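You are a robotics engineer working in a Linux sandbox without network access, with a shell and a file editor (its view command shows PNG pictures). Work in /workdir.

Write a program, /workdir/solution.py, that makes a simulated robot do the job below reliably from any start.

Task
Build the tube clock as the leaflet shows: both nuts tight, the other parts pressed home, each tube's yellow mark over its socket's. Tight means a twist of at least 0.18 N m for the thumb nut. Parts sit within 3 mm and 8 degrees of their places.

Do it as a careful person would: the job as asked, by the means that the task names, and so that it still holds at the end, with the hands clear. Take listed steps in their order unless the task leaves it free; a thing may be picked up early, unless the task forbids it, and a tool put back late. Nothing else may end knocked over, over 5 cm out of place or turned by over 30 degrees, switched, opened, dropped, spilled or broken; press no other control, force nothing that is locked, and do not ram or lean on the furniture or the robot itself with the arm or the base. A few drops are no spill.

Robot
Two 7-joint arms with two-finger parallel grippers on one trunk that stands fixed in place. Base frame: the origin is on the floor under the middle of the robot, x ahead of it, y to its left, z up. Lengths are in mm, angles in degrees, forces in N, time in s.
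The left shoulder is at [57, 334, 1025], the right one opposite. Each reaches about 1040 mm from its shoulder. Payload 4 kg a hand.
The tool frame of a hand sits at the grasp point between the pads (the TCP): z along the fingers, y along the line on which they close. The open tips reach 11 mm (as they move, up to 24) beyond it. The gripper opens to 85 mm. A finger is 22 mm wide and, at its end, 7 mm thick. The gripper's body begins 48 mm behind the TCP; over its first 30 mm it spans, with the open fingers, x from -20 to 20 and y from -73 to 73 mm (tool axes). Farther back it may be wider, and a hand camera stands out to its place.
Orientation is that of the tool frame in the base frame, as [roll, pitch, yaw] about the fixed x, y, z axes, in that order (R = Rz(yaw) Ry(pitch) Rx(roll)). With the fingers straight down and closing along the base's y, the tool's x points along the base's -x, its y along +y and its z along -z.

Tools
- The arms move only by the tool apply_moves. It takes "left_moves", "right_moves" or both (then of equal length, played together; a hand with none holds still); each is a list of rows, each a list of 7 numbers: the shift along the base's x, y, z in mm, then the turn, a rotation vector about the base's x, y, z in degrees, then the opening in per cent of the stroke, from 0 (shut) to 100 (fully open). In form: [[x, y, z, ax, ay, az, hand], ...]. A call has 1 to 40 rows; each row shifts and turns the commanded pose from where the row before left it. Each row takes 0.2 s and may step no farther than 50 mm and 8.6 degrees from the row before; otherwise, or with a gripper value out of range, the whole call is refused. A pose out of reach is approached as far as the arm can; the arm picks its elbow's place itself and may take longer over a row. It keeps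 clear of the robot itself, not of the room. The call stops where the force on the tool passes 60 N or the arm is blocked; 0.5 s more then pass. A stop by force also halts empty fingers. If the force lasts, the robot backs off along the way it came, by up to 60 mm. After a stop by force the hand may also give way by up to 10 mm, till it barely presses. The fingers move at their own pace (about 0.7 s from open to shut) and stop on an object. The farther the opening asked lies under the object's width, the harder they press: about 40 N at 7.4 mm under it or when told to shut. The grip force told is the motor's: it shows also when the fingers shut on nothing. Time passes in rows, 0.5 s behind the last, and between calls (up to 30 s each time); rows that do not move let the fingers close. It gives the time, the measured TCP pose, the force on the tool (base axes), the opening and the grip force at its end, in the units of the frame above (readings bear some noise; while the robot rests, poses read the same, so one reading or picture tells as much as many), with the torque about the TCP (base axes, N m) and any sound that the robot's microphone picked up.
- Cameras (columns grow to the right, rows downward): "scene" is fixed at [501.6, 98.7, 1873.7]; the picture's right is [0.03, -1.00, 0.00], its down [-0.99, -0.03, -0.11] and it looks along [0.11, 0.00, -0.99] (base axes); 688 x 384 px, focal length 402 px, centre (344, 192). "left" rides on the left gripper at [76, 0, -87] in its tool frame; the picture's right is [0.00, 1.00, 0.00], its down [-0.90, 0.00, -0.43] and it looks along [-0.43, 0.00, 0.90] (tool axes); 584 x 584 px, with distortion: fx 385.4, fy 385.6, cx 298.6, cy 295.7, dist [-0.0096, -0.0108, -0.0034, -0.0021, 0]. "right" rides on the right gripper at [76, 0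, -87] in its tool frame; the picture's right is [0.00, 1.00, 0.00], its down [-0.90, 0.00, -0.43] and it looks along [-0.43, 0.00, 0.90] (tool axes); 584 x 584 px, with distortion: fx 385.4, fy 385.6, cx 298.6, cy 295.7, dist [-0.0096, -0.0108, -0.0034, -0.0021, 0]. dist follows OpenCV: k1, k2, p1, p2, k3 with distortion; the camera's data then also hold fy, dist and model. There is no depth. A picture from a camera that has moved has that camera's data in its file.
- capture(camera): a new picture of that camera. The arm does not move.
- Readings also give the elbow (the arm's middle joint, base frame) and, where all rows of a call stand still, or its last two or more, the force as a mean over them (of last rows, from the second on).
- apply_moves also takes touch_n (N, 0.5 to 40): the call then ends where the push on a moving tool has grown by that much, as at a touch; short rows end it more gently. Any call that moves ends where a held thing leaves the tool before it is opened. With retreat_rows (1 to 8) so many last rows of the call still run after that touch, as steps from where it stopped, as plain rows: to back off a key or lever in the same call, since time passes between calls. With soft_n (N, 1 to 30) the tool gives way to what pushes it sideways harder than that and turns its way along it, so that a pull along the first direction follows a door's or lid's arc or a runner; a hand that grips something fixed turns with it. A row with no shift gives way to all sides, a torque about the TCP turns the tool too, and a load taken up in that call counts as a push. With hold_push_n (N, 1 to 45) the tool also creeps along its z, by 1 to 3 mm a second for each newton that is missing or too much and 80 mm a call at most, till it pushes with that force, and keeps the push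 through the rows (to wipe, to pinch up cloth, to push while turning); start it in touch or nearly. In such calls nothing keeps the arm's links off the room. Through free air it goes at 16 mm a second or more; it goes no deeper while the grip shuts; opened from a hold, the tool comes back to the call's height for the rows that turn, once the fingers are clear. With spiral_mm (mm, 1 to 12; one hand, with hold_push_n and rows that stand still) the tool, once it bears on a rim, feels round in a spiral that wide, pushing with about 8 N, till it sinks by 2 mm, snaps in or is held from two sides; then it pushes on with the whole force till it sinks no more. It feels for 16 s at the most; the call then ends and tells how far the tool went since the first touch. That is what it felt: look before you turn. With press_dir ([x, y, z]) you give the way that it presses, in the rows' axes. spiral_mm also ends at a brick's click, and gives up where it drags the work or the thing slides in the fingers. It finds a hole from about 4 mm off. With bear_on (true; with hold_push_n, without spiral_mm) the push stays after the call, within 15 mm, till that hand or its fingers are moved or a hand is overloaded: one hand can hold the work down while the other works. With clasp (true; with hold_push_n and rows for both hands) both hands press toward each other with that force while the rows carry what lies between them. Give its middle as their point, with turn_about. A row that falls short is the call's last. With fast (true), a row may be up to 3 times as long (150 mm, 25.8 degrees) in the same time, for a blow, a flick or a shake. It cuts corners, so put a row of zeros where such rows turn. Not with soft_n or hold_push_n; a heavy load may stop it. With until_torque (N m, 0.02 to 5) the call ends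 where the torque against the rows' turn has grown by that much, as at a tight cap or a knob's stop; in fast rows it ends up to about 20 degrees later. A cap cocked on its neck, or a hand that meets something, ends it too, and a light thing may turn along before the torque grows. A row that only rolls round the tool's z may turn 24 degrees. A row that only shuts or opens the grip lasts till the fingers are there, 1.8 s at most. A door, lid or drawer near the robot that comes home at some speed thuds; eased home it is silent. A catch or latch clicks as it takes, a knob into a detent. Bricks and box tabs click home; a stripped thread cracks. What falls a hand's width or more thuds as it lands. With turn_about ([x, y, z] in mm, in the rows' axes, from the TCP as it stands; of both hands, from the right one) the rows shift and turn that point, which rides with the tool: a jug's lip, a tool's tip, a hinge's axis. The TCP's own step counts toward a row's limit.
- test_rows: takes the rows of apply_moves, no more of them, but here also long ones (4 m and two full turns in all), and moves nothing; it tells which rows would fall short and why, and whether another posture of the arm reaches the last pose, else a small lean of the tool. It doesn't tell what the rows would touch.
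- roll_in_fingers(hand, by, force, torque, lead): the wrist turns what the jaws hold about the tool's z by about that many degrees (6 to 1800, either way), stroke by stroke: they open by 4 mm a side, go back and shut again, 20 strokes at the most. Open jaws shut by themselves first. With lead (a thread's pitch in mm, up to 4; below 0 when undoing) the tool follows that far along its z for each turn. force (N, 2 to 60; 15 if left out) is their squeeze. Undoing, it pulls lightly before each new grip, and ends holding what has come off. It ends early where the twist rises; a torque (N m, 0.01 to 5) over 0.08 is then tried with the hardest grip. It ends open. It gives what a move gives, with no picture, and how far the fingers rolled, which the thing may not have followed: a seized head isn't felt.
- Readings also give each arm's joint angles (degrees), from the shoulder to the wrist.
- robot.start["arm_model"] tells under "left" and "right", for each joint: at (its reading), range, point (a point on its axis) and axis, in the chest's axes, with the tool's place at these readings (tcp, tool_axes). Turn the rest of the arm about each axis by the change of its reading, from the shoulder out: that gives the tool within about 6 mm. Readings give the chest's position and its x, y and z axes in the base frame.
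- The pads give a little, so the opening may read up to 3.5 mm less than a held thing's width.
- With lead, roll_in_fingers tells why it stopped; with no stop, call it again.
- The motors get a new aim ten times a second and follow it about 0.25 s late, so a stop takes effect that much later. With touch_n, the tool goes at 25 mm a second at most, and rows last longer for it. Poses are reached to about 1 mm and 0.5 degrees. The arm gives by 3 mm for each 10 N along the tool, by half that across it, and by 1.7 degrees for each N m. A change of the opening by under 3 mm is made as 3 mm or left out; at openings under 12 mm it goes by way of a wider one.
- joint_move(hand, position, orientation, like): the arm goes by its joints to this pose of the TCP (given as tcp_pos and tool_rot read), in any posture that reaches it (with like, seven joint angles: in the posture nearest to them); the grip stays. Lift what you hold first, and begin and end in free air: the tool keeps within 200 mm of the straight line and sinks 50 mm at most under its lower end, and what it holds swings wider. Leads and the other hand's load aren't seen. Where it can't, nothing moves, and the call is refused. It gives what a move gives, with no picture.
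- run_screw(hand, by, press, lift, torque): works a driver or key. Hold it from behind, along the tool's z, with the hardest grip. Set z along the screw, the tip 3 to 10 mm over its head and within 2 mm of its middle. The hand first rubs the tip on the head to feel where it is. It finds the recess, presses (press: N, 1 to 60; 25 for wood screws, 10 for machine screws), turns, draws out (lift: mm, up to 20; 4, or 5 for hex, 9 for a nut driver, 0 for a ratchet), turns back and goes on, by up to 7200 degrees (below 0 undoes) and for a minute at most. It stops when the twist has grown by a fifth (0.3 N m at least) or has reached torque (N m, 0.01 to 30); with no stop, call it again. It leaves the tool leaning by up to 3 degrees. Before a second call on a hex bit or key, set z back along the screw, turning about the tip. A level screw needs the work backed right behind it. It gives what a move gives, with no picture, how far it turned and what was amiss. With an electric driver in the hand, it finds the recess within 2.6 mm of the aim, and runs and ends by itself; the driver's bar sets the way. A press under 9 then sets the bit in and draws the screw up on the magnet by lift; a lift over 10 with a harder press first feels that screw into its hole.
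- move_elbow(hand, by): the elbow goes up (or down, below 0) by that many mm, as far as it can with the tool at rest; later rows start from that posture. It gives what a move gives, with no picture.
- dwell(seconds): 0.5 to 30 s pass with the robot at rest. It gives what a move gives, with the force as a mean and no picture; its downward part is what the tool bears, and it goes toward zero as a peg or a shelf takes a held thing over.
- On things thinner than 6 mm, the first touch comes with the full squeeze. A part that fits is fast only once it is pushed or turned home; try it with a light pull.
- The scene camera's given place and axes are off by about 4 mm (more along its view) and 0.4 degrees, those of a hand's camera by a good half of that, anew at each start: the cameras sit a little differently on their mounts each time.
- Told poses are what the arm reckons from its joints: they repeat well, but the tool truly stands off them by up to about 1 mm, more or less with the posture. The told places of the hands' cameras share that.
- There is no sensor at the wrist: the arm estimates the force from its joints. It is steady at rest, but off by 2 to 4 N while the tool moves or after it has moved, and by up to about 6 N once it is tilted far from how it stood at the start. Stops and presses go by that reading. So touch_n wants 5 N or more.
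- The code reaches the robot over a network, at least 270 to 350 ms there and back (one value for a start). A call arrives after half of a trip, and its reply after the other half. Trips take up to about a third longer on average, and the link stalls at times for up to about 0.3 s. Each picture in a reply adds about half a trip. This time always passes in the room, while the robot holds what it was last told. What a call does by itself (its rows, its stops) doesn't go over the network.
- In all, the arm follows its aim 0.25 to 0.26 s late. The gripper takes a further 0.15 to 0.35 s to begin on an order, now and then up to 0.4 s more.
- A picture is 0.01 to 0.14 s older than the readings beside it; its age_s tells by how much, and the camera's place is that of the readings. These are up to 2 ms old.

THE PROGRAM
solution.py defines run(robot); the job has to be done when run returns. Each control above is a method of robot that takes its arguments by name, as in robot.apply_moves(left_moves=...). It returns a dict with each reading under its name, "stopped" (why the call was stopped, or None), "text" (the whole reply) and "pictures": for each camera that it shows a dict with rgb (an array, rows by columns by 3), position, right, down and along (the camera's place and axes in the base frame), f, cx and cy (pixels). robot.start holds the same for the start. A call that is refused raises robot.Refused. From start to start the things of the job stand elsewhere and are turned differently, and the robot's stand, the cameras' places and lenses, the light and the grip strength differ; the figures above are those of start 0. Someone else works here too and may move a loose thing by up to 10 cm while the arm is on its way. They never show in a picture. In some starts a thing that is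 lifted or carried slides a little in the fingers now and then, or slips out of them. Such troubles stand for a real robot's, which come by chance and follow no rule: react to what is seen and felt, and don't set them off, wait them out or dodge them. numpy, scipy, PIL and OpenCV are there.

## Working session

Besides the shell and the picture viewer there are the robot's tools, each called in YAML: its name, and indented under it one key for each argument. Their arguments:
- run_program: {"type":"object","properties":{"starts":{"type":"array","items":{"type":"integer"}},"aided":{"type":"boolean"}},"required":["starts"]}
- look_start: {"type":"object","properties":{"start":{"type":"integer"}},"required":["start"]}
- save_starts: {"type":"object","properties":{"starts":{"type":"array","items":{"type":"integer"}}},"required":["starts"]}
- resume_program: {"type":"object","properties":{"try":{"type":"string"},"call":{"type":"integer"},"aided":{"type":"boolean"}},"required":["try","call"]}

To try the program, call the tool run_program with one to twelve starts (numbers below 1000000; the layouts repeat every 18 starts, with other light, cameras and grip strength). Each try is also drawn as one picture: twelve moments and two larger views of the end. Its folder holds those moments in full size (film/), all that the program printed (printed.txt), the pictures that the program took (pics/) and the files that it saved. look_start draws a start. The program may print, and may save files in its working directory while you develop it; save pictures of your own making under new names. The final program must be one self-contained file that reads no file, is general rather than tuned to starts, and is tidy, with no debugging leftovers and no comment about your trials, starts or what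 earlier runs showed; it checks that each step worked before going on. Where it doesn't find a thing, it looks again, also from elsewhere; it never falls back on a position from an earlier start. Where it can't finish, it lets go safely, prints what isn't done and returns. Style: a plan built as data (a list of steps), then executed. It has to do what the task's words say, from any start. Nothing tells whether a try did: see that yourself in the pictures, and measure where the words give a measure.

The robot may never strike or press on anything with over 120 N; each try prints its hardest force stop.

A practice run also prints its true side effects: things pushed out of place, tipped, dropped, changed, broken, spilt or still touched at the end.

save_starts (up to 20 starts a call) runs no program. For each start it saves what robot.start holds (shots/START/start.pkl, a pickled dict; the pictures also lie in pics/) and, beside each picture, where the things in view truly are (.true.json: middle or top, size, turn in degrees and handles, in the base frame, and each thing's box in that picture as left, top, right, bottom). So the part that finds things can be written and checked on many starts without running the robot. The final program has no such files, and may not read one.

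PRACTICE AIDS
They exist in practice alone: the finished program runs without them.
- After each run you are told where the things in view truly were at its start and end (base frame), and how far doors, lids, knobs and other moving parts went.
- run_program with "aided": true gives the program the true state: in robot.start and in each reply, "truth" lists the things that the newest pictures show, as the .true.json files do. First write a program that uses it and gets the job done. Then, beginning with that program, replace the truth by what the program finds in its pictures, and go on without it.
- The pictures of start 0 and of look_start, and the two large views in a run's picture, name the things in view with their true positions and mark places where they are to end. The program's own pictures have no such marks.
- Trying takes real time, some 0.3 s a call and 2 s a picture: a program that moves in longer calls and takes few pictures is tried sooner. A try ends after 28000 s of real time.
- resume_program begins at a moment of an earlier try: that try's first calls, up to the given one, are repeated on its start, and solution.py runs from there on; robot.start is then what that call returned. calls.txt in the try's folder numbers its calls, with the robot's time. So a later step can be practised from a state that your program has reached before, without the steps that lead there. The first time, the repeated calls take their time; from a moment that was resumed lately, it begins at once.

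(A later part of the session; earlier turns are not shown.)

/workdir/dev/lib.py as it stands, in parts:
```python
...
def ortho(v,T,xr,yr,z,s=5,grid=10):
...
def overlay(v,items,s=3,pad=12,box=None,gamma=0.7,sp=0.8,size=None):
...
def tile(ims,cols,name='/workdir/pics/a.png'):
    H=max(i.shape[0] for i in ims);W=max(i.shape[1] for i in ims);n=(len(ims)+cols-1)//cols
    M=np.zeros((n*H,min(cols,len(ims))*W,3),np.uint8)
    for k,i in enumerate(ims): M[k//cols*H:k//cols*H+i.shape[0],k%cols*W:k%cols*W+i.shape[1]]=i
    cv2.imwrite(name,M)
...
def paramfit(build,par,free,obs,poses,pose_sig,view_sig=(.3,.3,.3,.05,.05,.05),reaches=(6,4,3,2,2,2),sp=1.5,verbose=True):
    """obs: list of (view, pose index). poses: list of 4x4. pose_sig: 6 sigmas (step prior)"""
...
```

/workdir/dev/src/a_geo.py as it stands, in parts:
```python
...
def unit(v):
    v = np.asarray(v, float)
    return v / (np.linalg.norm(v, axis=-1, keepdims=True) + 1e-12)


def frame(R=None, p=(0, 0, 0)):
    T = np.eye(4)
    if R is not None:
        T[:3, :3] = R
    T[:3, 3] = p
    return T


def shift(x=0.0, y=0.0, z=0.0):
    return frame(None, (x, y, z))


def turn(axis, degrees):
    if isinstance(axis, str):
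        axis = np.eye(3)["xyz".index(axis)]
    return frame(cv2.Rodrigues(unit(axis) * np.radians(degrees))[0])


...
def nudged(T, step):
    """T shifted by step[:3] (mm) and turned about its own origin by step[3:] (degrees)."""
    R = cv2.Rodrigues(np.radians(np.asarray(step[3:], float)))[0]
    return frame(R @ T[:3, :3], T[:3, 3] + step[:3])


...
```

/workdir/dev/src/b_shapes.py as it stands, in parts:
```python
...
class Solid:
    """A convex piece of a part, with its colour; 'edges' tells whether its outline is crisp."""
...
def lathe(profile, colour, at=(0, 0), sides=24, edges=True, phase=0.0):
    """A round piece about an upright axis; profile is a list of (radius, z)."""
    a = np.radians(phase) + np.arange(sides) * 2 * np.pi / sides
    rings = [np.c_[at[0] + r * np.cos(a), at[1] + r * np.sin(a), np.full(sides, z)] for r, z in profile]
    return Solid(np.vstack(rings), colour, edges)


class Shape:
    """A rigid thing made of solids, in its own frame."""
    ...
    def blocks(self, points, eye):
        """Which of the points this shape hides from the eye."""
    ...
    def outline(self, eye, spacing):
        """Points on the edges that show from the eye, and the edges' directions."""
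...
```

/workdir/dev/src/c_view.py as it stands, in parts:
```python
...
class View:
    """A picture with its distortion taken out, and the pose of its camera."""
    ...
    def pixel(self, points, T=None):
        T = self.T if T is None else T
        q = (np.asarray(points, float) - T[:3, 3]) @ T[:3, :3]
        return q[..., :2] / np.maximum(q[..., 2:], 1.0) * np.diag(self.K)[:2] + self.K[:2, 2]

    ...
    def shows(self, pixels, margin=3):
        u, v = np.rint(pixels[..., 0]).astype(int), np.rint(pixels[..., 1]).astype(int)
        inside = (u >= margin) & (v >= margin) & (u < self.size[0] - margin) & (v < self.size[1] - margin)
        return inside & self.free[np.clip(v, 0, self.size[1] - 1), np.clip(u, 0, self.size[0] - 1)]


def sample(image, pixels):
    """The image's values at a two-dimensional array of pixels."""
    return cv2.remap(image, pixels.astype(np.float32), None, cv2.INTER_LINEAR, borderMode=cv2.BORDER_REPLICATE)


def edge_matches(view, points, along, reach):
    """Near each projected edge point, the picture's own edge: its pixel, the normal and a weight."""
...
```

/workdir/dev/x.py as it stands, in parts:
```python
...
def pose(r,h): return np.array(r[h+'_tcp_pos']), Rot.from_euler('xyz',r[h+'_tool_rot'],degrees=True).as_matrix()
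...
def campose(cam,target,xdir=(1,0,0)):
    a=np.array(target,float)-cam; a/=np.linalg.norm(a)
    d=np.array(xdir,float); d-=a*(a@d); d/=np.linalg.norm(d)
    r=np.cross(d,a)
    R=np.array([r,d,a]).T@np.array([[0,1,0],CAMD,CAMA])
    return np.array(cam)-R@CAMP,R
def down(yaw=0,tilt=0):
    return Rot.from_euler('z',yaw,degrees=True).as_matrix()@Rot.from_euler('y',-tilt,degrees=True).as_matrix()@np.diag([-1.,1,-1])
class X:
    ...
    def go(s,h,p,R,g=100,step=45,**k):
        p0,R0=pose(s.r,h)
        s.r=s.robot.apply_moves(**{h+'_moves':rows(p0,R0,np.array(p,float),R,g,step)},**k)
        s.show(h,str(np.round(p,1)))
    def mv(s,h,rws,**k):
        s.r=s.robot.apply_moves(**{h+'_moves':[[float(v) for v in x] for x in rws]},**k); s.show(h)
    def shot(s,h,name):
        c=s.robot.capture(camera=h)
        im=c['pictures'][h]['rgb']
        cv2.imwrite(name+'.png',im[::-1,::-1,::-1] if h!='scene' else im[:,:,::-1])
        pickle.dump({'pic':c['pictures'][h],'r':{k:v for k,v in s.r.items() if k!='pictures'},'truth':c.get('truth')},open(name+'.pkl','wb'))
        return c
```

View /workdir/pics/a.png

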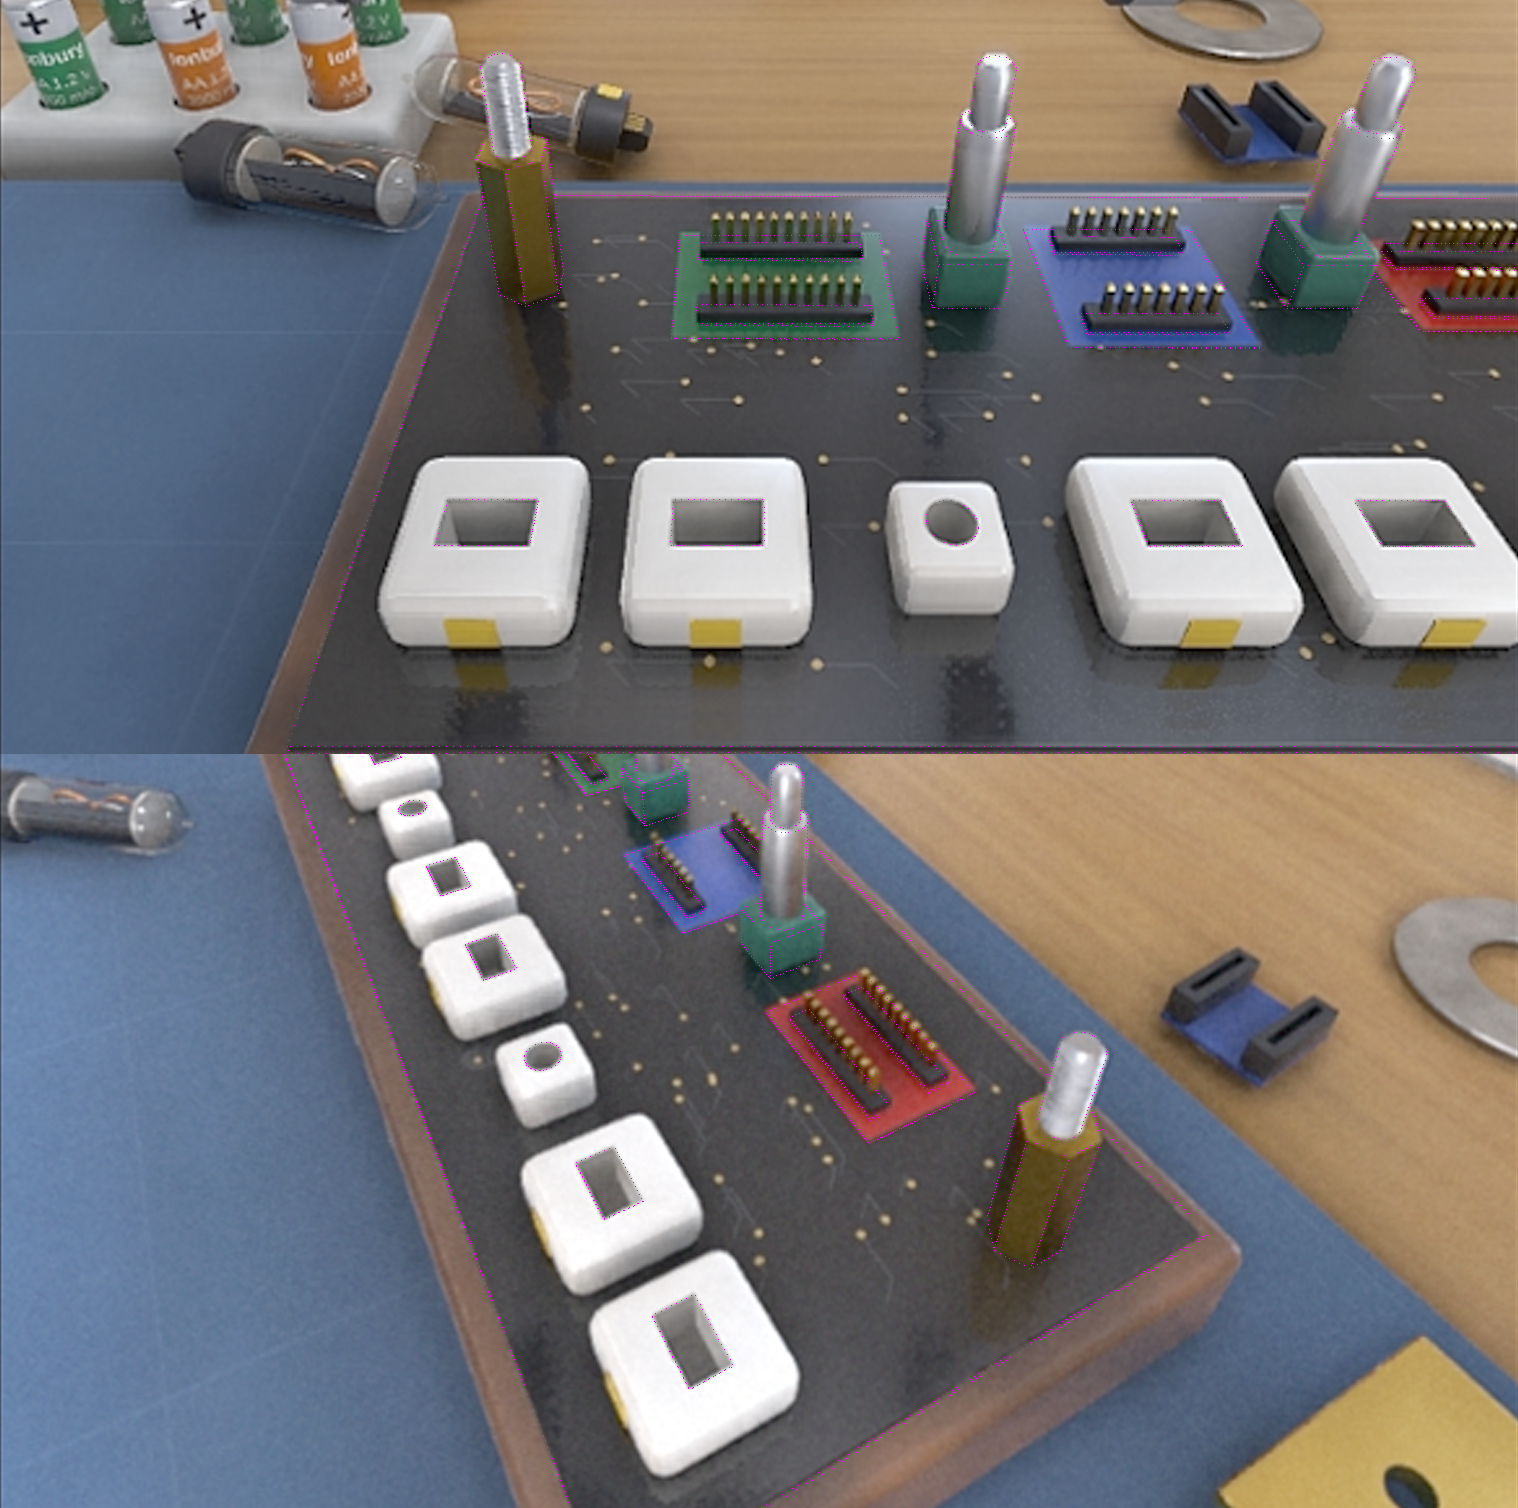

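```bash
cd /workdir; cat > /tmp/t.py <<'EOF'
exec(open('/workdir/dev/lib.py').read())
MOUNT=frame(np.array([[0,1,0],[-0.9031,0,-0.4294],[-0.4294,0,0.9031]]).T,(75.7,0,-87))
def tip(w): return 24-57.15+np.sqrt(57.15**2-(w/2-6)**2)
def fingers(w):
    S=[]
    for s in (-1,1):
        S.append(box(11,sorted((s*(w/2+1),s*(w/2+7))),(tip(w)-37.5,tip(w)),'k'))
    return Shape(S)
ims=[]
for n,w in(('L12',85.1),('Lg25',21.1),('Lg0',0)):
    v=View(pickle.load(open(f'runs/006_start0/{n}.pkl','rb'))['pic'],MOUNT@nudged(np.eye(4),np.array([-0.68,3.41,1.43,0,0.24,-0.27])))
    ims.append(overlay(v,[(fingers(w),np.eye(4))],s=3,box=(60,300,540,520) if w>50 else (180,300,420,520),gamma=0.55))
tile([ims[0],np.hstack(ims[1:])],1)
EOF
python3 /tmp/t.py
```

```text
(no output)
```

View /workdir/pics/a.png

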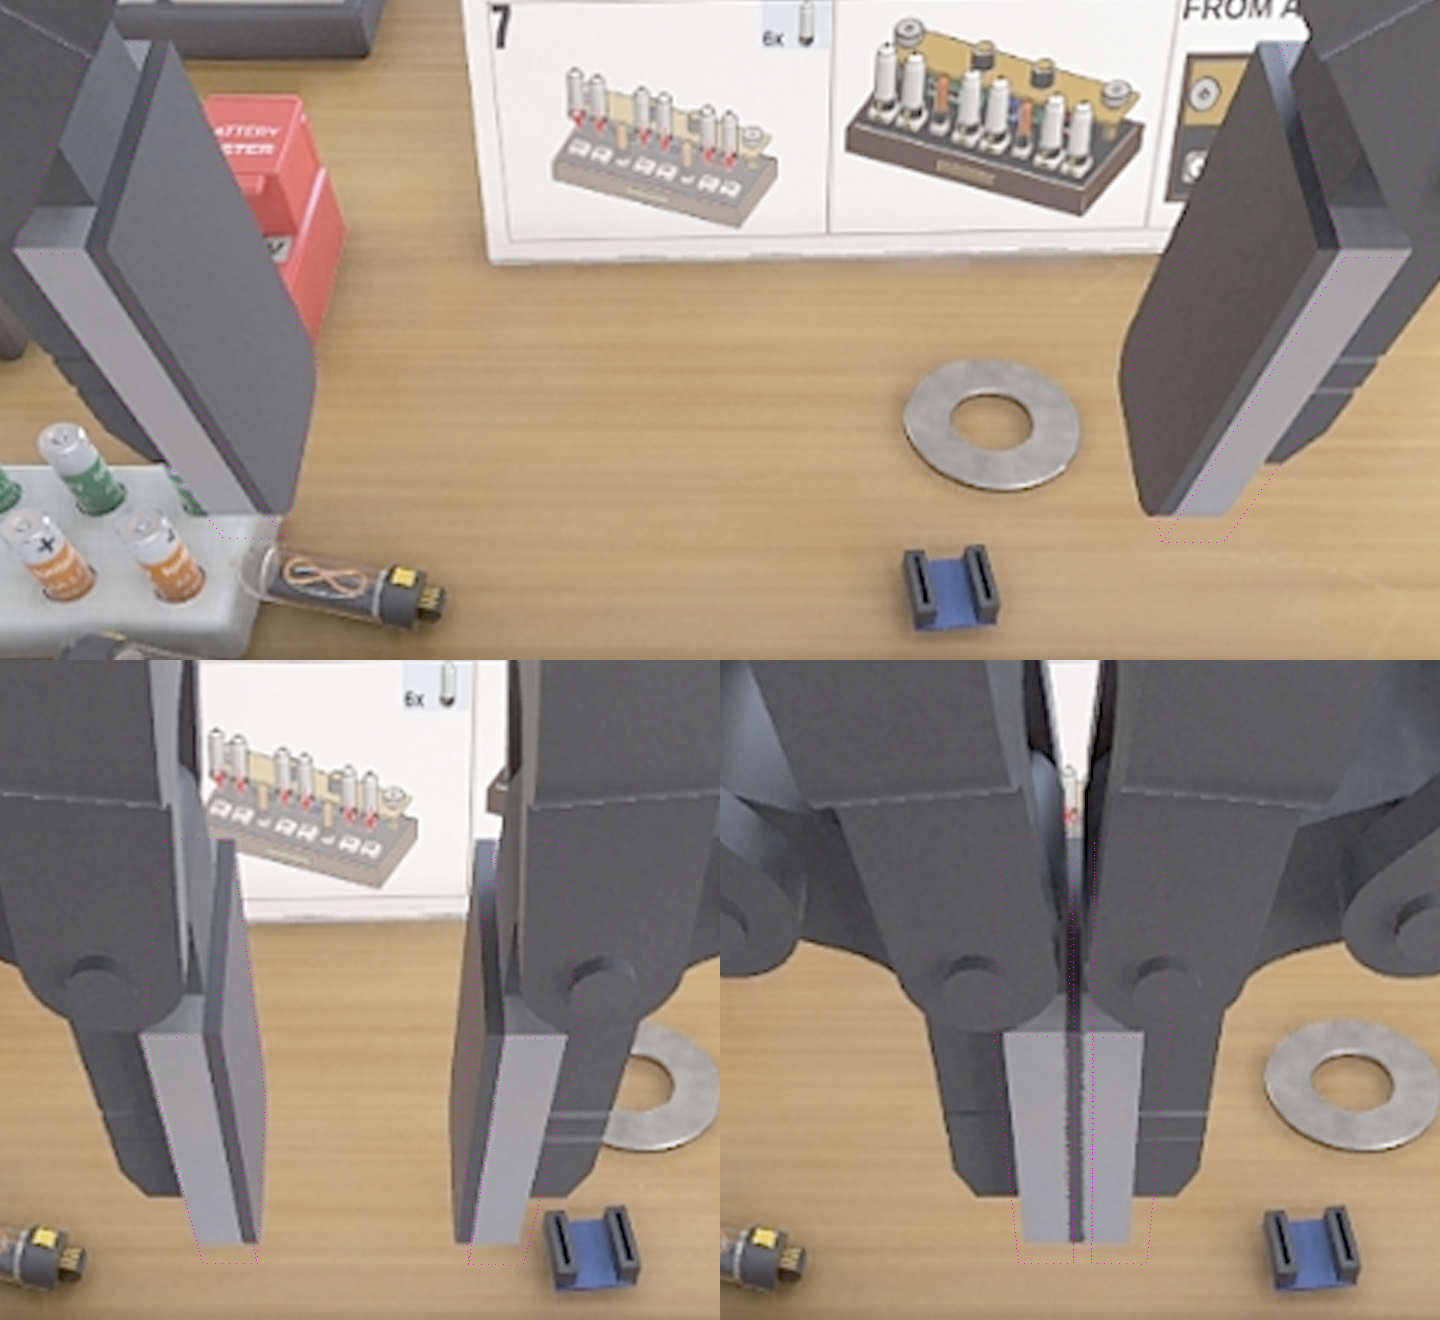

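```bash
cd /workdir; cat > /tmp/t.py <<'EOF'
exec(open('/workdir/dev/lib.py').read())
MOUNT=frame(np.array([[0,1,0],[-0.9031,0,-0.4294],[-0.4294,0,0.9031]]).T,(75.7,0,-87))
def tip(w): return 24-57.15+np.sqrt(57.15**2-(w/2-6)**2)
def fingers(p,w):
    S=[]; t=tip(w)+(p['dt'] if w<80 else 0); r=p['r']; a=np.radians([0,22.5,45,67.5,90])
    xz=[(11,t-p['L'])]+list(zip(11-r+r*np.cos(a),t-r+r*np.sin(a)))
    for s in (-1,1):
        for y0,y1 in((p['c'],p['a']),(p['a'],p['b'])):
            S.append(Solid([(m*x,s*(w/2+y+(p['dw'] if w<80 else 0)),z) for x,z in xz for m in(-1,1) for y in (y0,y1)],'k'))
        S.append(box(13.5,sorted((s*(w/2+3),s*(w/2+30))),(t-70,t-38.5),'k',False))
        S.append(box(6.5,sorted((s*(w/2+7.2),s*(w/2+13))),(t-45,t-8),'k',False))
    return Shape(S)
par=dict(r=5,L=37.5,c=0,a=1.4,b=7,dt=0,dw=0)
obs=[]
for h,pre,n in((0,'L',13),(1,'R',9)):
    for k in range(n): obs.append((View(pickle.load(open(f'runs/006_start0/{pre}{k:02d}.pkl','rb'))['pic'],np.eye(4)),h))
P=[inv(MOUNT@nudged(np.eye(4),np.array(d))) for d in([-1.68,3.41,1.43,0,0.24,-0.27],[-2.43,-3.53,-4.81,0.01,0.24,-0.07])]
par,P=paramfit(lambda p:fingers(p,85.1),par,['r','L','a','b'],obs,P,[3,3,3,.3,.3,.3],view_sig=[1e-3]*6,reaches=(10,6,4,3,2,2,2),sp=1)
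for T in P: print(gap(np.eye(4),inv(MOUNT)@inv(T)), 'in tool',gap(MOUNT,inv(T)))
ims=[overlay(obs[k][0],[(fingers(par,85.1),P[obs[k][1]])],s=3,box=(60,330,540,520),gamma=0.55) for k in(15,)]
for n,w in(('Lg60',51.2),('Lg25',21.1)):
    v=View(pickle.load(open(f'runs/006_start0/{n}.pkl','rb'))['pic'],np.eye(4))
    q,_=paramfit(lambda p:fingers(p,w),par,['dt','dw'],[(v,0)],P[:1],[1e-3]*6,view_sig=[1e-3]*6,reaches=(4,3,2,2,2),sp=1)
ims.append(overlay(v,[(fingers(q,w),P[0])],s=3,box=(180,300,420,520),gamma=0.55))
tile(ims,1)
EOF
python3 /tmp/t.py
```

```text
med 0.081 r=4.83(0.08) L=37.39(0.04) a=1.53(0.01) b=6.57(0.01)
  pose moved [-0.3   0.52  0.18  0.08  0.02 -0.14]
  pose moved [ 0.13 -1.49 -0.78  0.14  0.11 -0.15]
[-1.27  2.74  1.29 -0.08  0.22 -0.13] in tool [-3.03 -1.27 -0.01 -0.14 -0.08 -0.21]
[-2.25 -2.32 -3.95 -0.13  0.13  0.08] in tool [ 3.79 -2.25 -2.57 -0.15 -0.13  0.01]
med 0.09 dt=0.14(0.06) dw=0.00(0.02)
  pose moved [-0.  0.  0.  0. -0.  0.]
med 0.131 dt=0.29(0.10) dw=0.09(0.02)
  pose moved [-0.  0.  0.  0. -0. -0.]
```

View /workdir/pics/a.png

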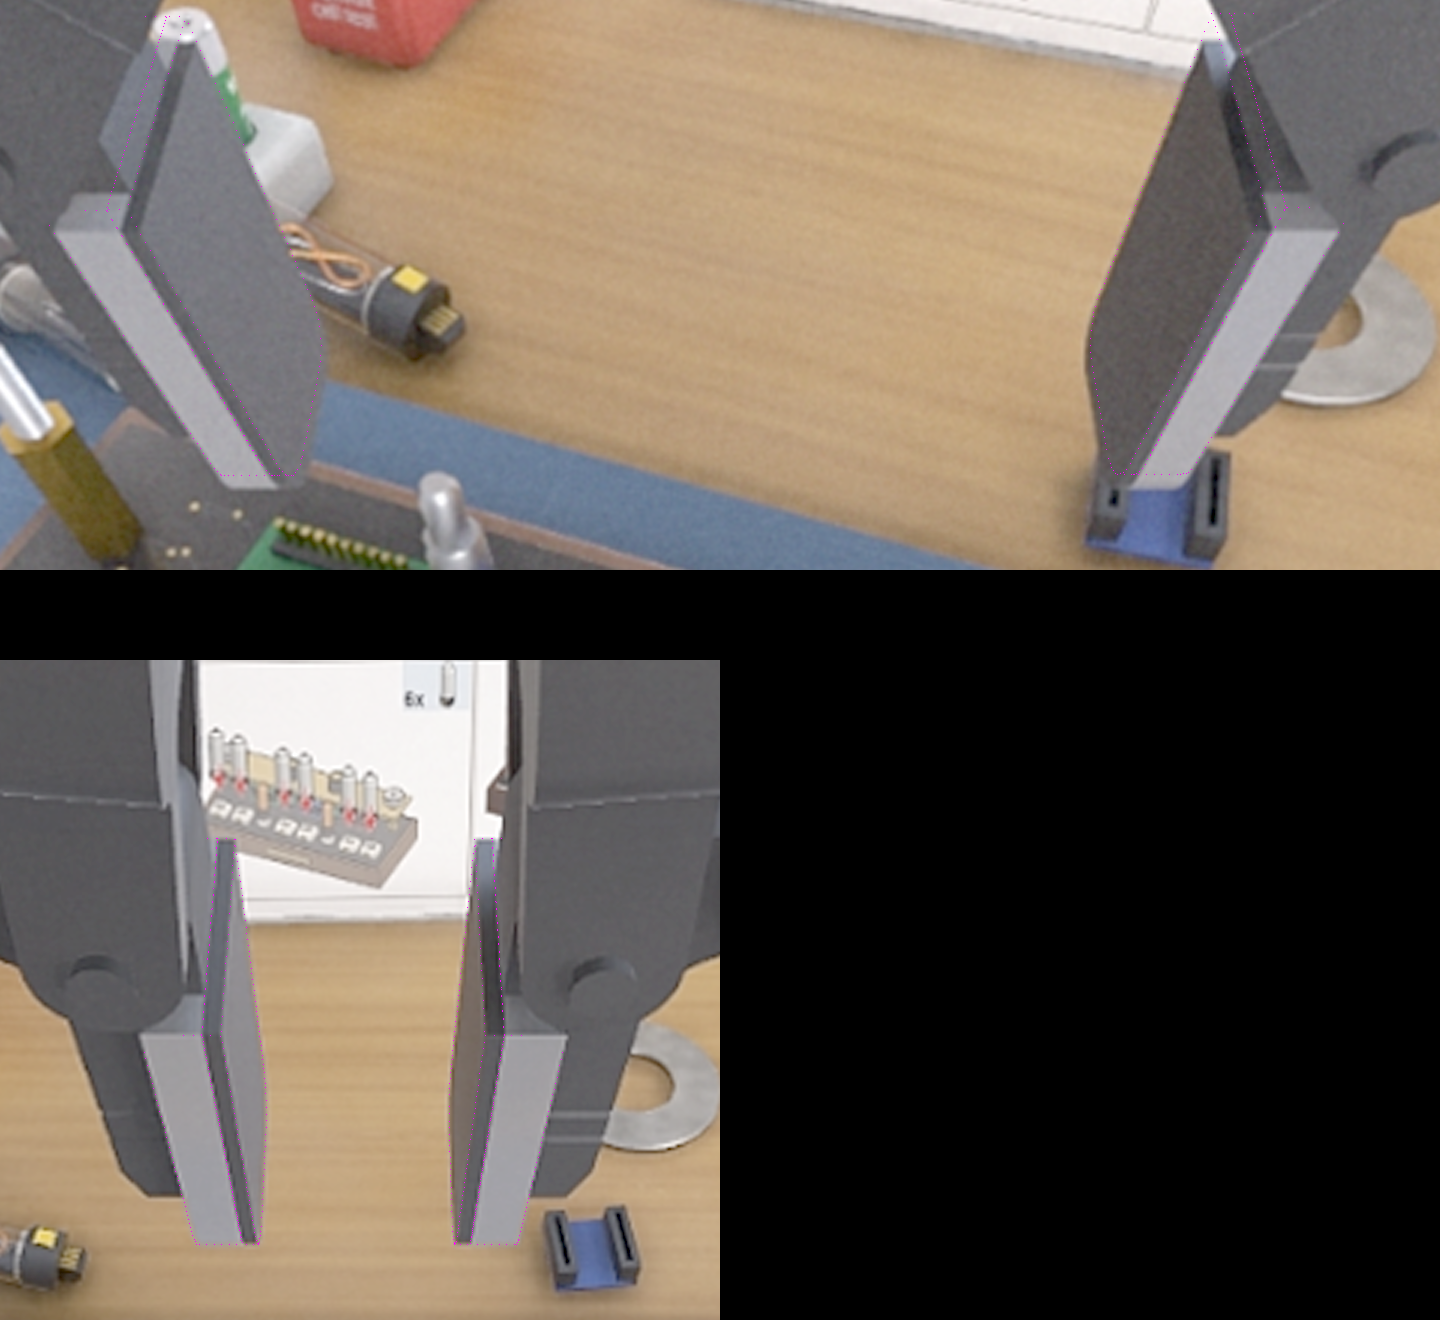

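```bash
cd /workdir; cat > solution.py <<'EOF'
import sys; sys.path.insert(0,'/workdir/dev')
from x import *
def run(robot):
    x=X(robot)
    def look(h,name,t,d,el,az=0,g=100,zmin=815):
        t=np.array(t,float)
        a=np.array([np.cos(np.radians(el))*np.cos(np.radians(az)),np.cos(np.radians(el))*np.sin(np.radians(az)),-np.sin(np.radians(el))])
        up=np.array([np.sin(np.radians(el))*np.cos(np.radians(az)),np.sin(np.radians(el))*np.sin(np.radians(az)),np.cos(np.radians(el))])
        p,R=campose(t-a*d,t+up*d*0.05,up)
        p[2]=max(p[2],zmin)
        p0,R0=pose(x.r,h)
        x.go(h,[p0[0],p0[1],max(880,p0[2])],R0,g); x.go(h,[p[0],p[1],max(880,p[2])],R,g)
        x.go(h,p,R,g); x.shot(h,name)
    x.go('right',[600,-200,900],down(0,0))
    f=open('small.txt','w')
    last=None
    for d in [(0,0,0),(0,0,0),(.3,0,0),(.3,0,0),(.3,0,0),(-.3,0,0),(0,.5,0),(0,-.5,0),(0,0,-.5),(0,0,1),(3,3,0),(0,0,0),(0,0,-30),(0,0,0),(0,0,30),(0,0,0)]:
        x.mv('right',[list(d)+[0,0,0,100]])
        c=robot.capture(camera='right')['pictures']['right']
        print(d,np.round(c['position']-(last if last is not None else 0),2),np.round(c['along'],4),x.r['right_tcp_pos'],x.r['t'],file=f); last=c['position']
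    k=0
    for t in ([600,-145,770],[538,-125,770]):
        for d,el,az in [(135,85,0),(130,55,0),(130,40,60),(130,55,100),(130,45,-25)]:
            look('right','R%02d'%k,t,d,el,az); k+=1
    for t,d,el,az in [([796,-26,757],140,60,20),([796,-26,757],140,70,70),([796,-26,757],140,50,-10),([717,-220,776],200,80,0),([717,-220,776],170,50,20),([717,-220,776],200,60,70),([717,-280,776],150,30,0)]:
        look('right','R%02d'%k,t,d,el,az,zmin=830); k+=1
    x.go('right',[650,-250,1000],down(0,0)); x.go('right',[500,-250,1000],down(0,0))
    k=0
    for t,d,el,az in [([632,529,760],130,85,0),([632,529,760],130,55,0),([632,529,760],130,50,50),([632,529,760],130,50,-40),([632,529,760],130,60,100),([554,184,772],130,80,0),([554,184,772],130,45,-30),([554,184,772],130,45,30),([600,320,780],200,80,0),([600,300,780],160,45,0),([600,300,780],160,50,70),([700,384,772],140,60,0),([700,384,772],140,60,70)]:
        look('left','L%02d'%k,t,d,el,az,zmin=815 if k<8 else 850); k+=1
    x.go('left',[500,250,1000],down(0,0))
EOF
```

```text
(no output)
```

run_program:
  starts: [0]
  aided: true

```text
start 0: the program ran to its end; ended at 203 s after 156 calls; force stops 0; side effects: none; picture: runs/007_start0/film.png
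truly, at the start (base frame, mm): cover plate middle [717.0, -220.0, 776.0], turned -90.0 degrees; driver module middle [610.0, -171.0, 770.0], turned -132.0 degrees; timer module middle [796.0, -26.0, 757.0], turned 5.0 degrees; power module middle [535.0, -155.0, 773.0], turned 156.0 degrees; thumb nut middle [544.0, -87.0, 769.0], turned 25.0 degrees; setting knob middle [532.0, -237.0, 770.0], turned 96.0 degrees; colon lamp middle [562.0, 264.0, 793.0], turned -90.0 degrees; thumb nut middle [660.0, -343.0, 769.0], turned 175.0 degrees; setting knob middle [593.0, -112.0, 770.0], turned 140.0 degrees; colon lamp middle [632.0, 264.0, 793.0], turned -90.0 degrees; number tube middle [554.0, 184.0, 772.0], turned -118.0 degrees; number tube middle [674.0, 384.0, 772.0], turned -175.0 degrees; number tube middle [733.0, 382.0, 772.0], turned -148.0 degrees; number tube middle [749.0, 223.0, 772.0], turned 175.0 degrees; number tube middle [632.0, 529.0, 760.0], turned 58.0 degrees; number tube middle [791.0, 179.0, 766.0], turned -3.0 degrees
truly, at the end (base frame, mm): cover plate middle [717.0, -220.0, 776.0], turned -90.0 degrees; driver module middle [610.0, -171.0, 770.0], turned -132.0 degrees; timer module middle [796.0, -26.0, 757.0], turned 5.0 degrees; power module middle [535.0, -155.0, 773.0], turned 156.0 degrees; thumb nut middle [544.0, -87.0, 769.0], turned 25.0 degrees; setting knob middle [532.0, -237.0, 770.0], turned 96.0 degrees; thumb nut middle [660.0, -343.0, 769.0], turned 175.0 degrees; setting knob middle [593.0, -112.0, 770.0], turned 140.0 degrees; number tube middle [554.0, 184.0, 772.0], turned -118.0 degrees; number tube middle [674.0, 384.0, 772.0], turned -175.0 degrees; number tube middle [733.0, 382.0, 772.0], turned -148.0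 degrees; number tube middle [749.0, 223.0, 772.0], turned 175.0 degrees; number tube middle [632.0, 529.0, 760.0], turned 58.0 degrees; number tube middle [791.0, 179.0, 766.0], turned -3.0 degrees; blue press top middle [631.0, -443.0, 850.0], turned to 0.0 degrees (shut 0.0, open 20.0); gel bottle cap middle [631.0, -443.0, 836.0], turned 154.0 degrees
truly, parts that move: blue press top turns from 0 (shut) to 20 (open) degrees: 0 at the start, 0 to 0 on the way, 0 at the end
```

```bash
cd /workdir; cat runs/007_start0/small.txt; grep -v "^\[" runs/007_start0/log.txt | grep -v "^ right" | cut -c1-170
```

```text
(0, 0, 0) [ 524.  -200.   987.5] [ 0.4285 -0.0012 -0.9035] [599.1, -200.0, 900.0] 4.5
(0, 0, 0) [0.1 0.  0.1] [ 0.4288 -0.0012 -0.9034] [599.1, -199.9, 900.1] 6.1
(0.3, 0, 0) [0.4 0.1 0.2] [ 0.4286 -0.001  -0.9035] [599.9, -199.9, 899.9] 7.7
(0.3, 0, 0) [0.1 0.  0. ] [ 4.286e-01 -9.000e-04 -9.035e-01] [599.8, -199.9, 900.2] 9.2
(0.3, 0, 0) [1.2 0.  0.1] [ 0.4285 -0.001  -0.9035] [601.1, -199.9, 900.4] 10.8
(-0.3, 0, 0) [-1.2  0.2  0.1] [ 4.287e-01 -9.000e-04 -9.034e-01] [599.7, -199.9, 900.3] 12.4
(0, 0.5, 0) [ 0.1  0.  -0.1] [ 4.285e-01 -9.000e-04 -9.035e-01] [599.8, -199.9, 900.3] 14.0
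(0, -0.5, 0) [0. 0. 0.] [ 4.286e-01 -9.000e-04 -9.035e-01] [599.8, -199.9, 900.4] 15.6
(0, 0, -0.5) [0.  0.1 0. ] [ 4.286e-01 -8.000e-04 -9.035e-01] [599.8, -199.9, 900.4] 17.2
(0, 0, 1) [0. 0. 0.] [ 4.286e-01 -8.000e-04 -9.035e-01] [599.8, -199.9, 900.4] 18.8
(3, 3, 0) [3.1 2.1 0. ] [ 4.287e-01 -7.000e-04 -9.035e-01] [602.8, -197.5, 900.9] 20.4
(0, 0, 0) [0.  0.  0.1] [ 4.289e-01 -8.000e-04 -9.034e-01] [602.7, -197.6, 901.0] 21.9
(0, 0, -30) [  0.4   0.8 -29.9] [ 0.4284 -0.0013 -0.9036] [603.9, -196.7, 871.2] 23.6
(0, 0, 0) [ 0.1 -0.1  0.2] [ 0.4287 -0.0011 -0.9035] [603.6, -196.8, 870.8] 25.1
(0, 0, 30) [-0.3  0.  30.4] [ 4.292e-01 -7.000e-04 -9.032e-01] [603.1, -196.8, 901.0] 26.7
(0, 0, 0) [ 0.   0.  -0.2] [ 0.4288 -0.001  -0.9034] [603.0, -196.7, 900.6] 28.3
     right hand out of reach, approached as far as the arm can: row 1 (row 1: joint 7 at its end (1 is at the shoulder); short by 1.0 mm and 4.0 degrees)
     right hand out of reach, approached as far as the arm can: row 1 (row 1: joint 7 at its end (1 is at the shoulder); short by 10.0 mm and 6.0 degrees)
     right hand out of reach, approached as far as the arm can: row 3 (row 3: joint 7 at its end (1 is at the shoulder); short by 2.0 mm and 6.0 degrees)
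     right hand out of reach, approached as far as the arm can: row 1 (row 1: joint 7 at its end (1 is at the shoulder); short by 16.0 mm and 7.0 degrees)
     right hand out of reach, approached as far as the arm can: row 7 (row 7: joint 4 at its end (1 is at the shoulder); short by 40.0 mm and 6.0 degrees)
     right hand out of reach, approached as far as the arm can: row 1 (row 1: joint 4 at its end (1 is at the shoulder); short by 29.0 mm and 3.0 degrees)
     right hand out of reach, approached as far as the arm can: row 1 (row 1: joint 4 at its end (1 is at the shoulder); short by 6.0 mm and 7.0 degrees)
     right hand out of reach, approached as far as the arm can: row 1 (row 1: joint 4 at its end (1 is at the shoulder); short by 8.0 mm and 6.0 degrees)
     right hand out of reach, approached as far as the arm can: row 4 (row 4: joint 4 at its end (1 is at the shoulder); short by 6.0 mm and 3.0 degrees)
     right hand out of reach, approached as far as the arm can: row 2 (row 2: joint 4 at its end (1 is at the shoulder); short by 9.0 mm and 0.0 degrees)
     right hand out of reach, approached as far as the arm can: row 3 (row 3: joint 4 at its end (1 is at the shoulder); short by 39.0 mm and 7.0 degrees)
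     right hand out of reach, approached as far as the arm can: row 1 (row 1: joint 4 at its end (1 is at the shoulder); short by 19.0 mm and 4.0 degrees)
     right hand out of reach, approached as far as the arm can: row 4 (row 4: joint 7 at its end (1 is at the shoulder); short by 2.0 mm and 8.0 degrees)
     right hand out of reach, approached as far as the arm can: row 1 (row 1: joint 7 at its end (1 is at the shoulder); short by 2.0 mm and 7.0 degrees)
     left hand out of reach, approached as far as the arm can: row 11 (row 11: joint 6, 7 at its end (1 is at the shoulder); short by 42.0 mm and 2.0 degrees)
     left hand out of reach, approached as far as the arm can: row 1 (row 1: joint 6, 7 at its end (1 is at the shoulder); short by 19.0 mm and 1.0 degrees)
     left hand out of reach, approached as far as the arm can: row 10 (row 10: joint 7 at its end (1 is at the shoulder); short by 2.0 mm and 5.0 degrees)
     left hand out of reach, approached as far as the arm can: row 1 (row 1: joint 7 at its end (1 is at the shoulder); short by 21.0 mm and 7.0 degrees)
```

```bash
cd /workdir; cat > dev/src/d_fit.py <<'EOF'
# ---------------------------------------------------------------- fitting shapes to pictures

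def firmness(sigmas, R=np.eye(3)):
    """The weight matrix of a pose that is known to within these spreads (mm, degrees) along the axes R."""
    A = np.kron(np.eye(2), R[:3, :3])
    return A @ np.diag(np.asarray(sigmas, float) ** -2) @ A.T


def edge_terms(shape, T, view, reach, spacing, others=()):
    """How the shape's edges at pose T miss those in the picture: slopes, misses (pixels) and weights."""
    points, along = shape.outline(put(inv(T), view.eye), spacing)
    points, along = put(T, points), along @ T[:3, :3].T
    for other, pose in others:
        seen = ~other.blocks(put(inv(pose), points), put(inv(pose), view.eye))
        points, along = points[seen], along[seen]
    points, found, normal, weight = edge_matches(view, points, along, reach)
    uv = view.pixel(points)
    slope = np.stack([((view.pixel(points + 0.01 * e) - uv) * normal).sum(1) * 100 for e in np.eye(3)], 1)
    return np.c_[slope, np.radians(np.cross(points - T[:3, 3], slope))], ((found - uv) * normal).sum(1), weight


def fit_edges(shape, T, views, prior, reaches=(4, 3, 2, 2), spacing=1.2, others=(), anchor=None):
    """Draws the shape onto the pictures' edges. Gives the pose and the share of its edges that were met."""
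    anchor, met = T if anchor is None else anchor, 0.0
    for reach in reaches:
        J, miss, weight = map(np.concatenate, zip(*(edge_terms(shape, T, v, reach, spacing, others) for v in views)))
        if len(miss) < 12:
            return T, 0.0
        step = np.zeros(6)
        for width in (0.6, 0.4, 0.3):
            w = weight / (1 + ((miss - J @ step) / (width * reach)) ** 2) ** 2
            step = np.linalg.solve(J.T @ (J * w[:, None]) + prior, J.T @ (w * miss) - prior @ gap(anchor, T))
        T = nudged(T, step)
        met = float(np.mean((np.abs(miss - J @ step) < 0.8) * weight))
    return T, met


def edge_sweep(shape, T, view, offsets, spacing=1.5):
    """For each shift of the shape, how strong the picture's edges are along its outline."""
    points, along = shape.outline(put(inv(T), view.eye), spacing)
    points, along = put(T, points), along @ T[:3, :3].T
    seen = view.shows(view.pixel(points))
    points, along = points[seen], along[seen]
    normal = unit(view.pixel(points + 0.5 * along) - view.pixel(points))[:, ::-1] * [1, -1]
    uv = view.pixel(points + offsets[:, None])
    slope = np.linalg.norm(sample(view.smooth, uv + normal) - sample(view.smooth, uv - normal), axis=2)
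    return np.sqrt(np.minimum(slope, 60)).mean(1)


def lattice(*axes):
    return np.array(list(itertools.product(*axes)), float)


# ---------------------------------------------------------------- the hand

MOUNT = frame(np.array([[0, 1, 0], [-0.9031, 0, -0.4294], [-0.4294, 0, 0.9031]]).T, (75.7, 0, -87))
STROKE = 85.0


def tip_depth(width):
    """How far the finger tips reach beyond the TCP at this opening."""
    return np.sqrt(57.15 ** 2 - (width / 2 - 6) ** 2) - 33.1


def pads(width):
    """The two finger pads as the hand's camera sees them, in the tool frame."""
    tip, arc = tip_depth(width), np.radians(np.linspace(0, 90, 5))
    rim = [(11, tip - 37.5)] + list(zip(6.3 + 4.7 * np.cos(arc), tip - 4.7 + 4.7 * np.sin(arc)))
    solids = []
    for side in (-1, 1):
        def span(a, b):
            return sorted((side * (width / 2 + a), side * (width / 2 + b)))
        solids += [Solid([(s * x, y, z) for x, z in rim for s in (-1, 1) for y in span(*layer)], "black")
                   for layer in ((0, 1.5), (1.5, 6.55))]
        solids += [box(13.5, span(1.5, 30), (tip - 70, tip - 39), "black", False),
                   box(6.5, span(6.7, 13), (tip - 45, tip - 8), "black", False)]
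    return Shape(solids)


def find_mount(pictures, width):
    """The camera's pose in the tool frame, from the open fingers, which stay put from picture to picture."""
    views, shape, T = [View(p, MOUNT) for p in pictures], pads(width), np.eye(4)
    mean = View(dict(pictures[0], rgb=np.mean([p["rgb"] for p in pictures], 0).astype(np.uint8)), MOUNT)
    offsets = lattice(np.arange(-10, 10.1, 0.5), np.arange(-10, 10.1, 0.5), np.arange(-10, 10.1, 1.25))
    offsets = offsets @ MOUNT[:3, :3].T
    T[:3, 3] = offsets[edge_sweep(shape, T, mean, offsets).argmax()]
    T, met = fit_edges(shape, T, views, firmness([4, 4, 4, 0.1, 0.1, 0.1]), (3, 2, 2, 2), 1.0)
    return inv(T) @ MOUNT, met

EOF
cat >> dev/lib.py <<'EOF'
def loadrun(R):
    V={}
    for pre in 'LR':
        fs=sorted(glob.glob(f'{R}/{pre}[0-9]*.pkl')); pics=[pickle.load(open(f,'rb'))['pic'] for f in fs]
        if not fs: continue
        X,met=find_mount(pics,85.1); print(pre,gap(MOUNT,X),round(met,2))
        for f,p in zip(fs,pics):
            v=View(p); v.T=v.told@inv(MOUNT)@X; v.free[340:,:190]=0; v.free[340:,410:]=0; v.free[530:]=0; V[f[-7:-4]]=v
    return V
EOF
cat > /tmp/t.py <<'EOF'
exec(open('/workdir/dev/lib.py').read())
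t=time.time();loadrun('runs/006_start0');print(time.time()-t)
V=loadrun('runs/007_start0')
D=shift(610,-171,762)@turn('z',-132); P=shift(535,-155,762)@turn('z',156); N=shift(544,-87,762); K=shift(593,-112,762)
Tm=shift(796,-26,750)@turn('z',5)
ims=[ortho(V['R00'],D,(-22,22),(-22,22),10.5,9,5),ortho(V['R05'],P,(-22,22),(-22,22),10.5,9,5),ortho(V['R11'],Tm,(-22,22),(-22,22),14,9,5),ortho(V['R05'],N,(-22,22),(-22,22),15,9,5),
ortho(V['R02'],D@turn('x',90),(-22,22),(-10,34),12,9,5),ortho(V['R07'],P@turn('x',90),(-22,22),(-10,34),0,9,5),ortho(V['R02'],K@turn('z',-30)@turn('x',90),(-22,22),(-10,34),0,9,5),ortho(V['R07'],N@turn('z',-30)@turn('x',90),(-22,22),(-10,34),0,9,5)]
tile(ims,4)
EOF
python3 /tmp/t.py
```

```text
L [-3.13 -1.23 -0.12 -0.13 -0.01 -0.19] 0.85
R [ 3.58 -2.34 -5.01 -0.12  0.01 -0.06] 0.85
4.584274530410767
L [-3.14 -1.21 -0.13 -0.12 -0.01 -0.18] 0.77
R [ 3.57 -2.36 -5.01 -0.13  0.01 -0.07] 0.78
```

View /workdir/pics/a.png

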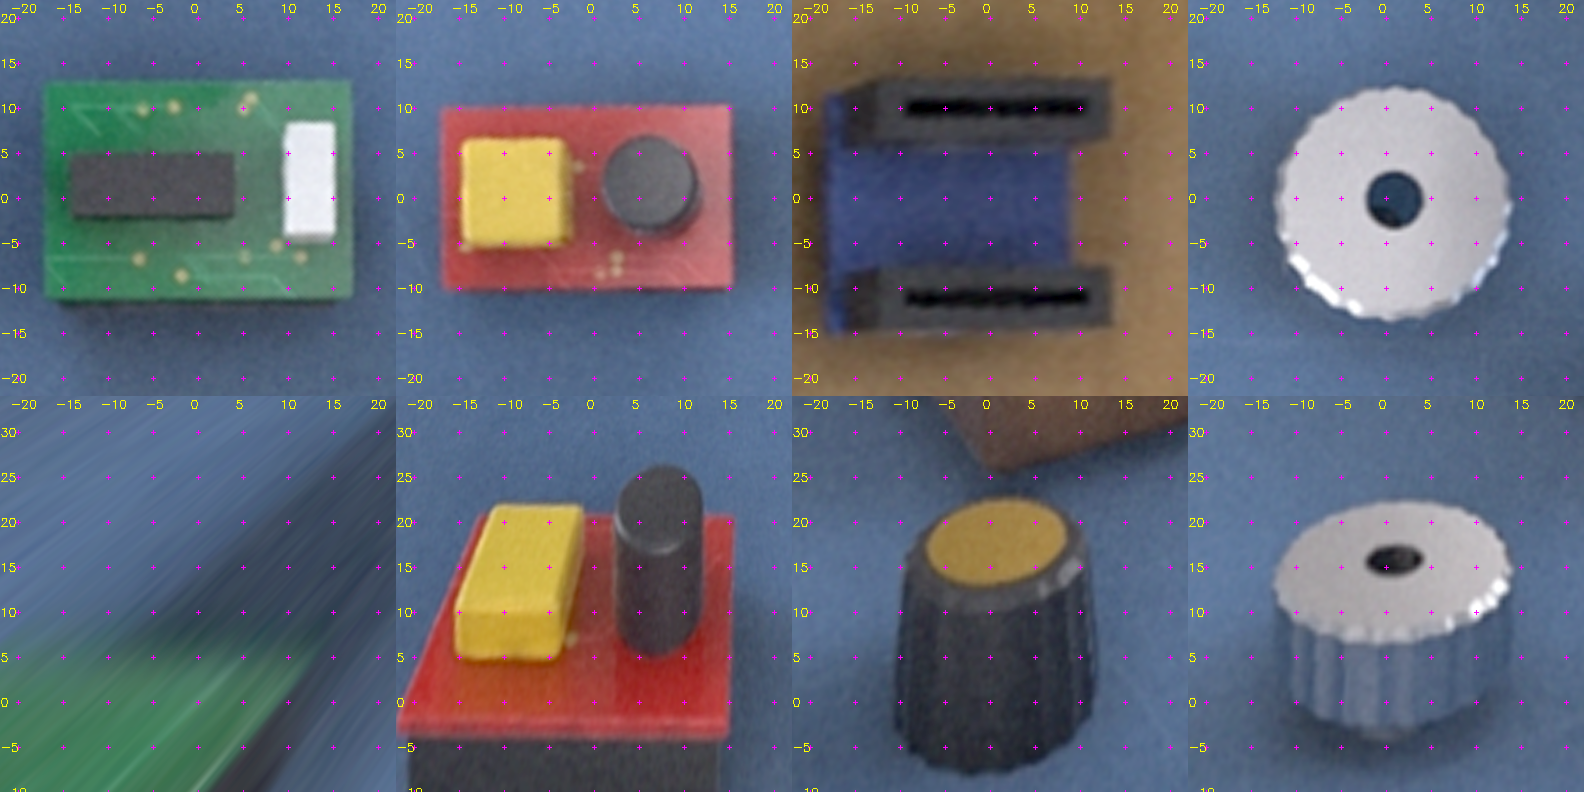

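```bash
cd /workdir; cat > /tmp/t.py <<'EOF'
exec(open('/workdir/dev/lib.py').read())
V=loadrun('runs/007_start0')
D=shift(610,-171,762)@turn('z',-132); P=shift(535,-155,762)@turn('z',156); N=shift(544,-87,762); K=shift(593,-112,762)
Tm=shift(796,-26,764)@turn('z',5)@turn('x',180)
def mod(p,L,W):
    return [box(L,W,(p['h'],p['h']+p['t']),'c')]+[box(L-p['e'],sorted((s*(W-p['o']),s*(W-p['i']))),(0,p['h']),'k') for s in(-1,1)]
def drv(p):
    z=p['h']+p['t']; return Shape(mod(p,17,12)+[box((p['a0'],p['a1']),p['aw'],(z,p['az']),'k'),box((p['b0'],p['b1']),p['bw'],(z,p['bz']),'w')])
def pw(p):
    z=p['h']+p['t']; return Shape(mod(p,16,10)+[box((p['a0'],p['a1']),p['aw'],(z,p['az']),'y'),lathe([(p['r'],z),(p['r'],p['bz']-.6),(p['r']-.6,p['bz'])],'k',(p['bx'],0))])
def tm(p): return Shape(mod(p,14,14)+[box(p['sl'],(s*10.5-p['sw'],s*10.5+p['sw']),(-.05,0),'k') for s in(-1,1)])
def nut(p): return Shape([lathe([(p['r'],p['z0']),(p['r'],p['z']-.5),(p['r']-.5,p['z'])],'s'),lathe([(p['q'],p['z']),(p['q'],p['z']+.05)],'k')])
def knob(p): return Shape([lathe([(p['r0'],0),(p['r1'],p['z']-p['c']),(p['r1']-p['c'],p['z'])],'k'),lathe([(p['q'],p['z']),(p['q'],p['z']+.2)],'y')])
m=dict(h=8.5,t=1.6,e=1,o=0,i=7)
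ims=[]
R=[V['R%02d'%k] for k in range(10)]
for f,par,T,vs,show in [(drv,dict(m,a0=-14,a1=4,aw=3.5,az=12.5,b0=9.5,b1=14.5,bw=6,bz=15),D,R[:5],(1,3)),(pw,dict(m,a0=-13.5,a1=-2.5,aw=5.5,az=17,r=5,bz=21.5,bx=6.5),P,R[5:],(1,3)),(tm,dict(m,sl=10,sw=.9),Tm,[V['R%02d'%k] for k in(10,11,12)],(0,1)),(nut,dict(r=13,z0=3,z=15,q=3.2),N,R[5:],(2,)),(knob,dict(r0=11,r1=10,z=17,c=1,q=7.5),K,R[:5],(2,))]:
    T0=[v.T.copy() for v in vs]
    par,(T,)=paramfit(f,par,list(par),[(v,0) for v in vs],[T],[2,2,.5,.1,.1,2],reaches=(5,4,3,2,2,2),sp=.7,view_sig=(.4,.4,.4,.02,.02,.02))
    ims+=[overlay(vs[k],[(f(par),T)],size=390,pad=6,sp=.5) for k in show]
    for v,t in zip(vs,T0): v.T=t
tile(ims,4)
EOF
python3 /tmp/t.py
```

```text
L [-3.14 -1.21 -0.13 -0.12 -0.01 -0.18] 0.77
R [ 3.57 -2.36 -5.01 -0.13  0.01 -0.07] 0.78
med 0.206 h=8.54(0.10) t=0.06(0.07) e=1.05(0.05) o=0.00(0.03) i=7.37(0.11) a0=-14.40(0.14) a1=3.72(0.10) aw=3.53(0.05) az=10.44(0.13) b0=9.47(0.06) b1=14.47(0.06) bw=6.00(0.06) bz=14.77(0.13)
  pose moved [ 0.5  -0.49  0.89 -0.02 -0.01  0.34]
med 0.173 h=8.63(0.10) t=1.30(0.08) e=1.13(0.05) o=0.16(0.05) i=6.84(0.14) a0=-12.40(0.07) a1=-1.78(0.06) aw=5.41(0.04) az=15.76(0.12) r=4.83(0.03) bz=21.62(0.13) bx=7.97(0.05)
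  pose moved [ 0.43 -0.54  1.03 -0.01  0.    0.4 ]
med 0.132 h=8.73(0.14) t=0.16(0.18) e=1.13(0.07) o=0.06(0.04) i=6.89(0.05) sl=10.10(0.11) sw=1.07(0.03)
  pose moved [ 0.43 -0.47  0.3   0.03  0.    0.33]
med 0.193 r=12.68(0.05) z0=2.71(0.69) z=15.71(0.58) q=3.16(0.04)
  pose moved [ 0.67 -0.49  0.    0.   -0.03 -0.64]
med 0.189 r0=11.05(0.06) r1=9.94(0.08) z=17.24(0.13) c=1.56(0.16) q=7.58(0.03)
  pose moved [ 0.65 -0.19  0.29  0.02  0.03  0.57]
```

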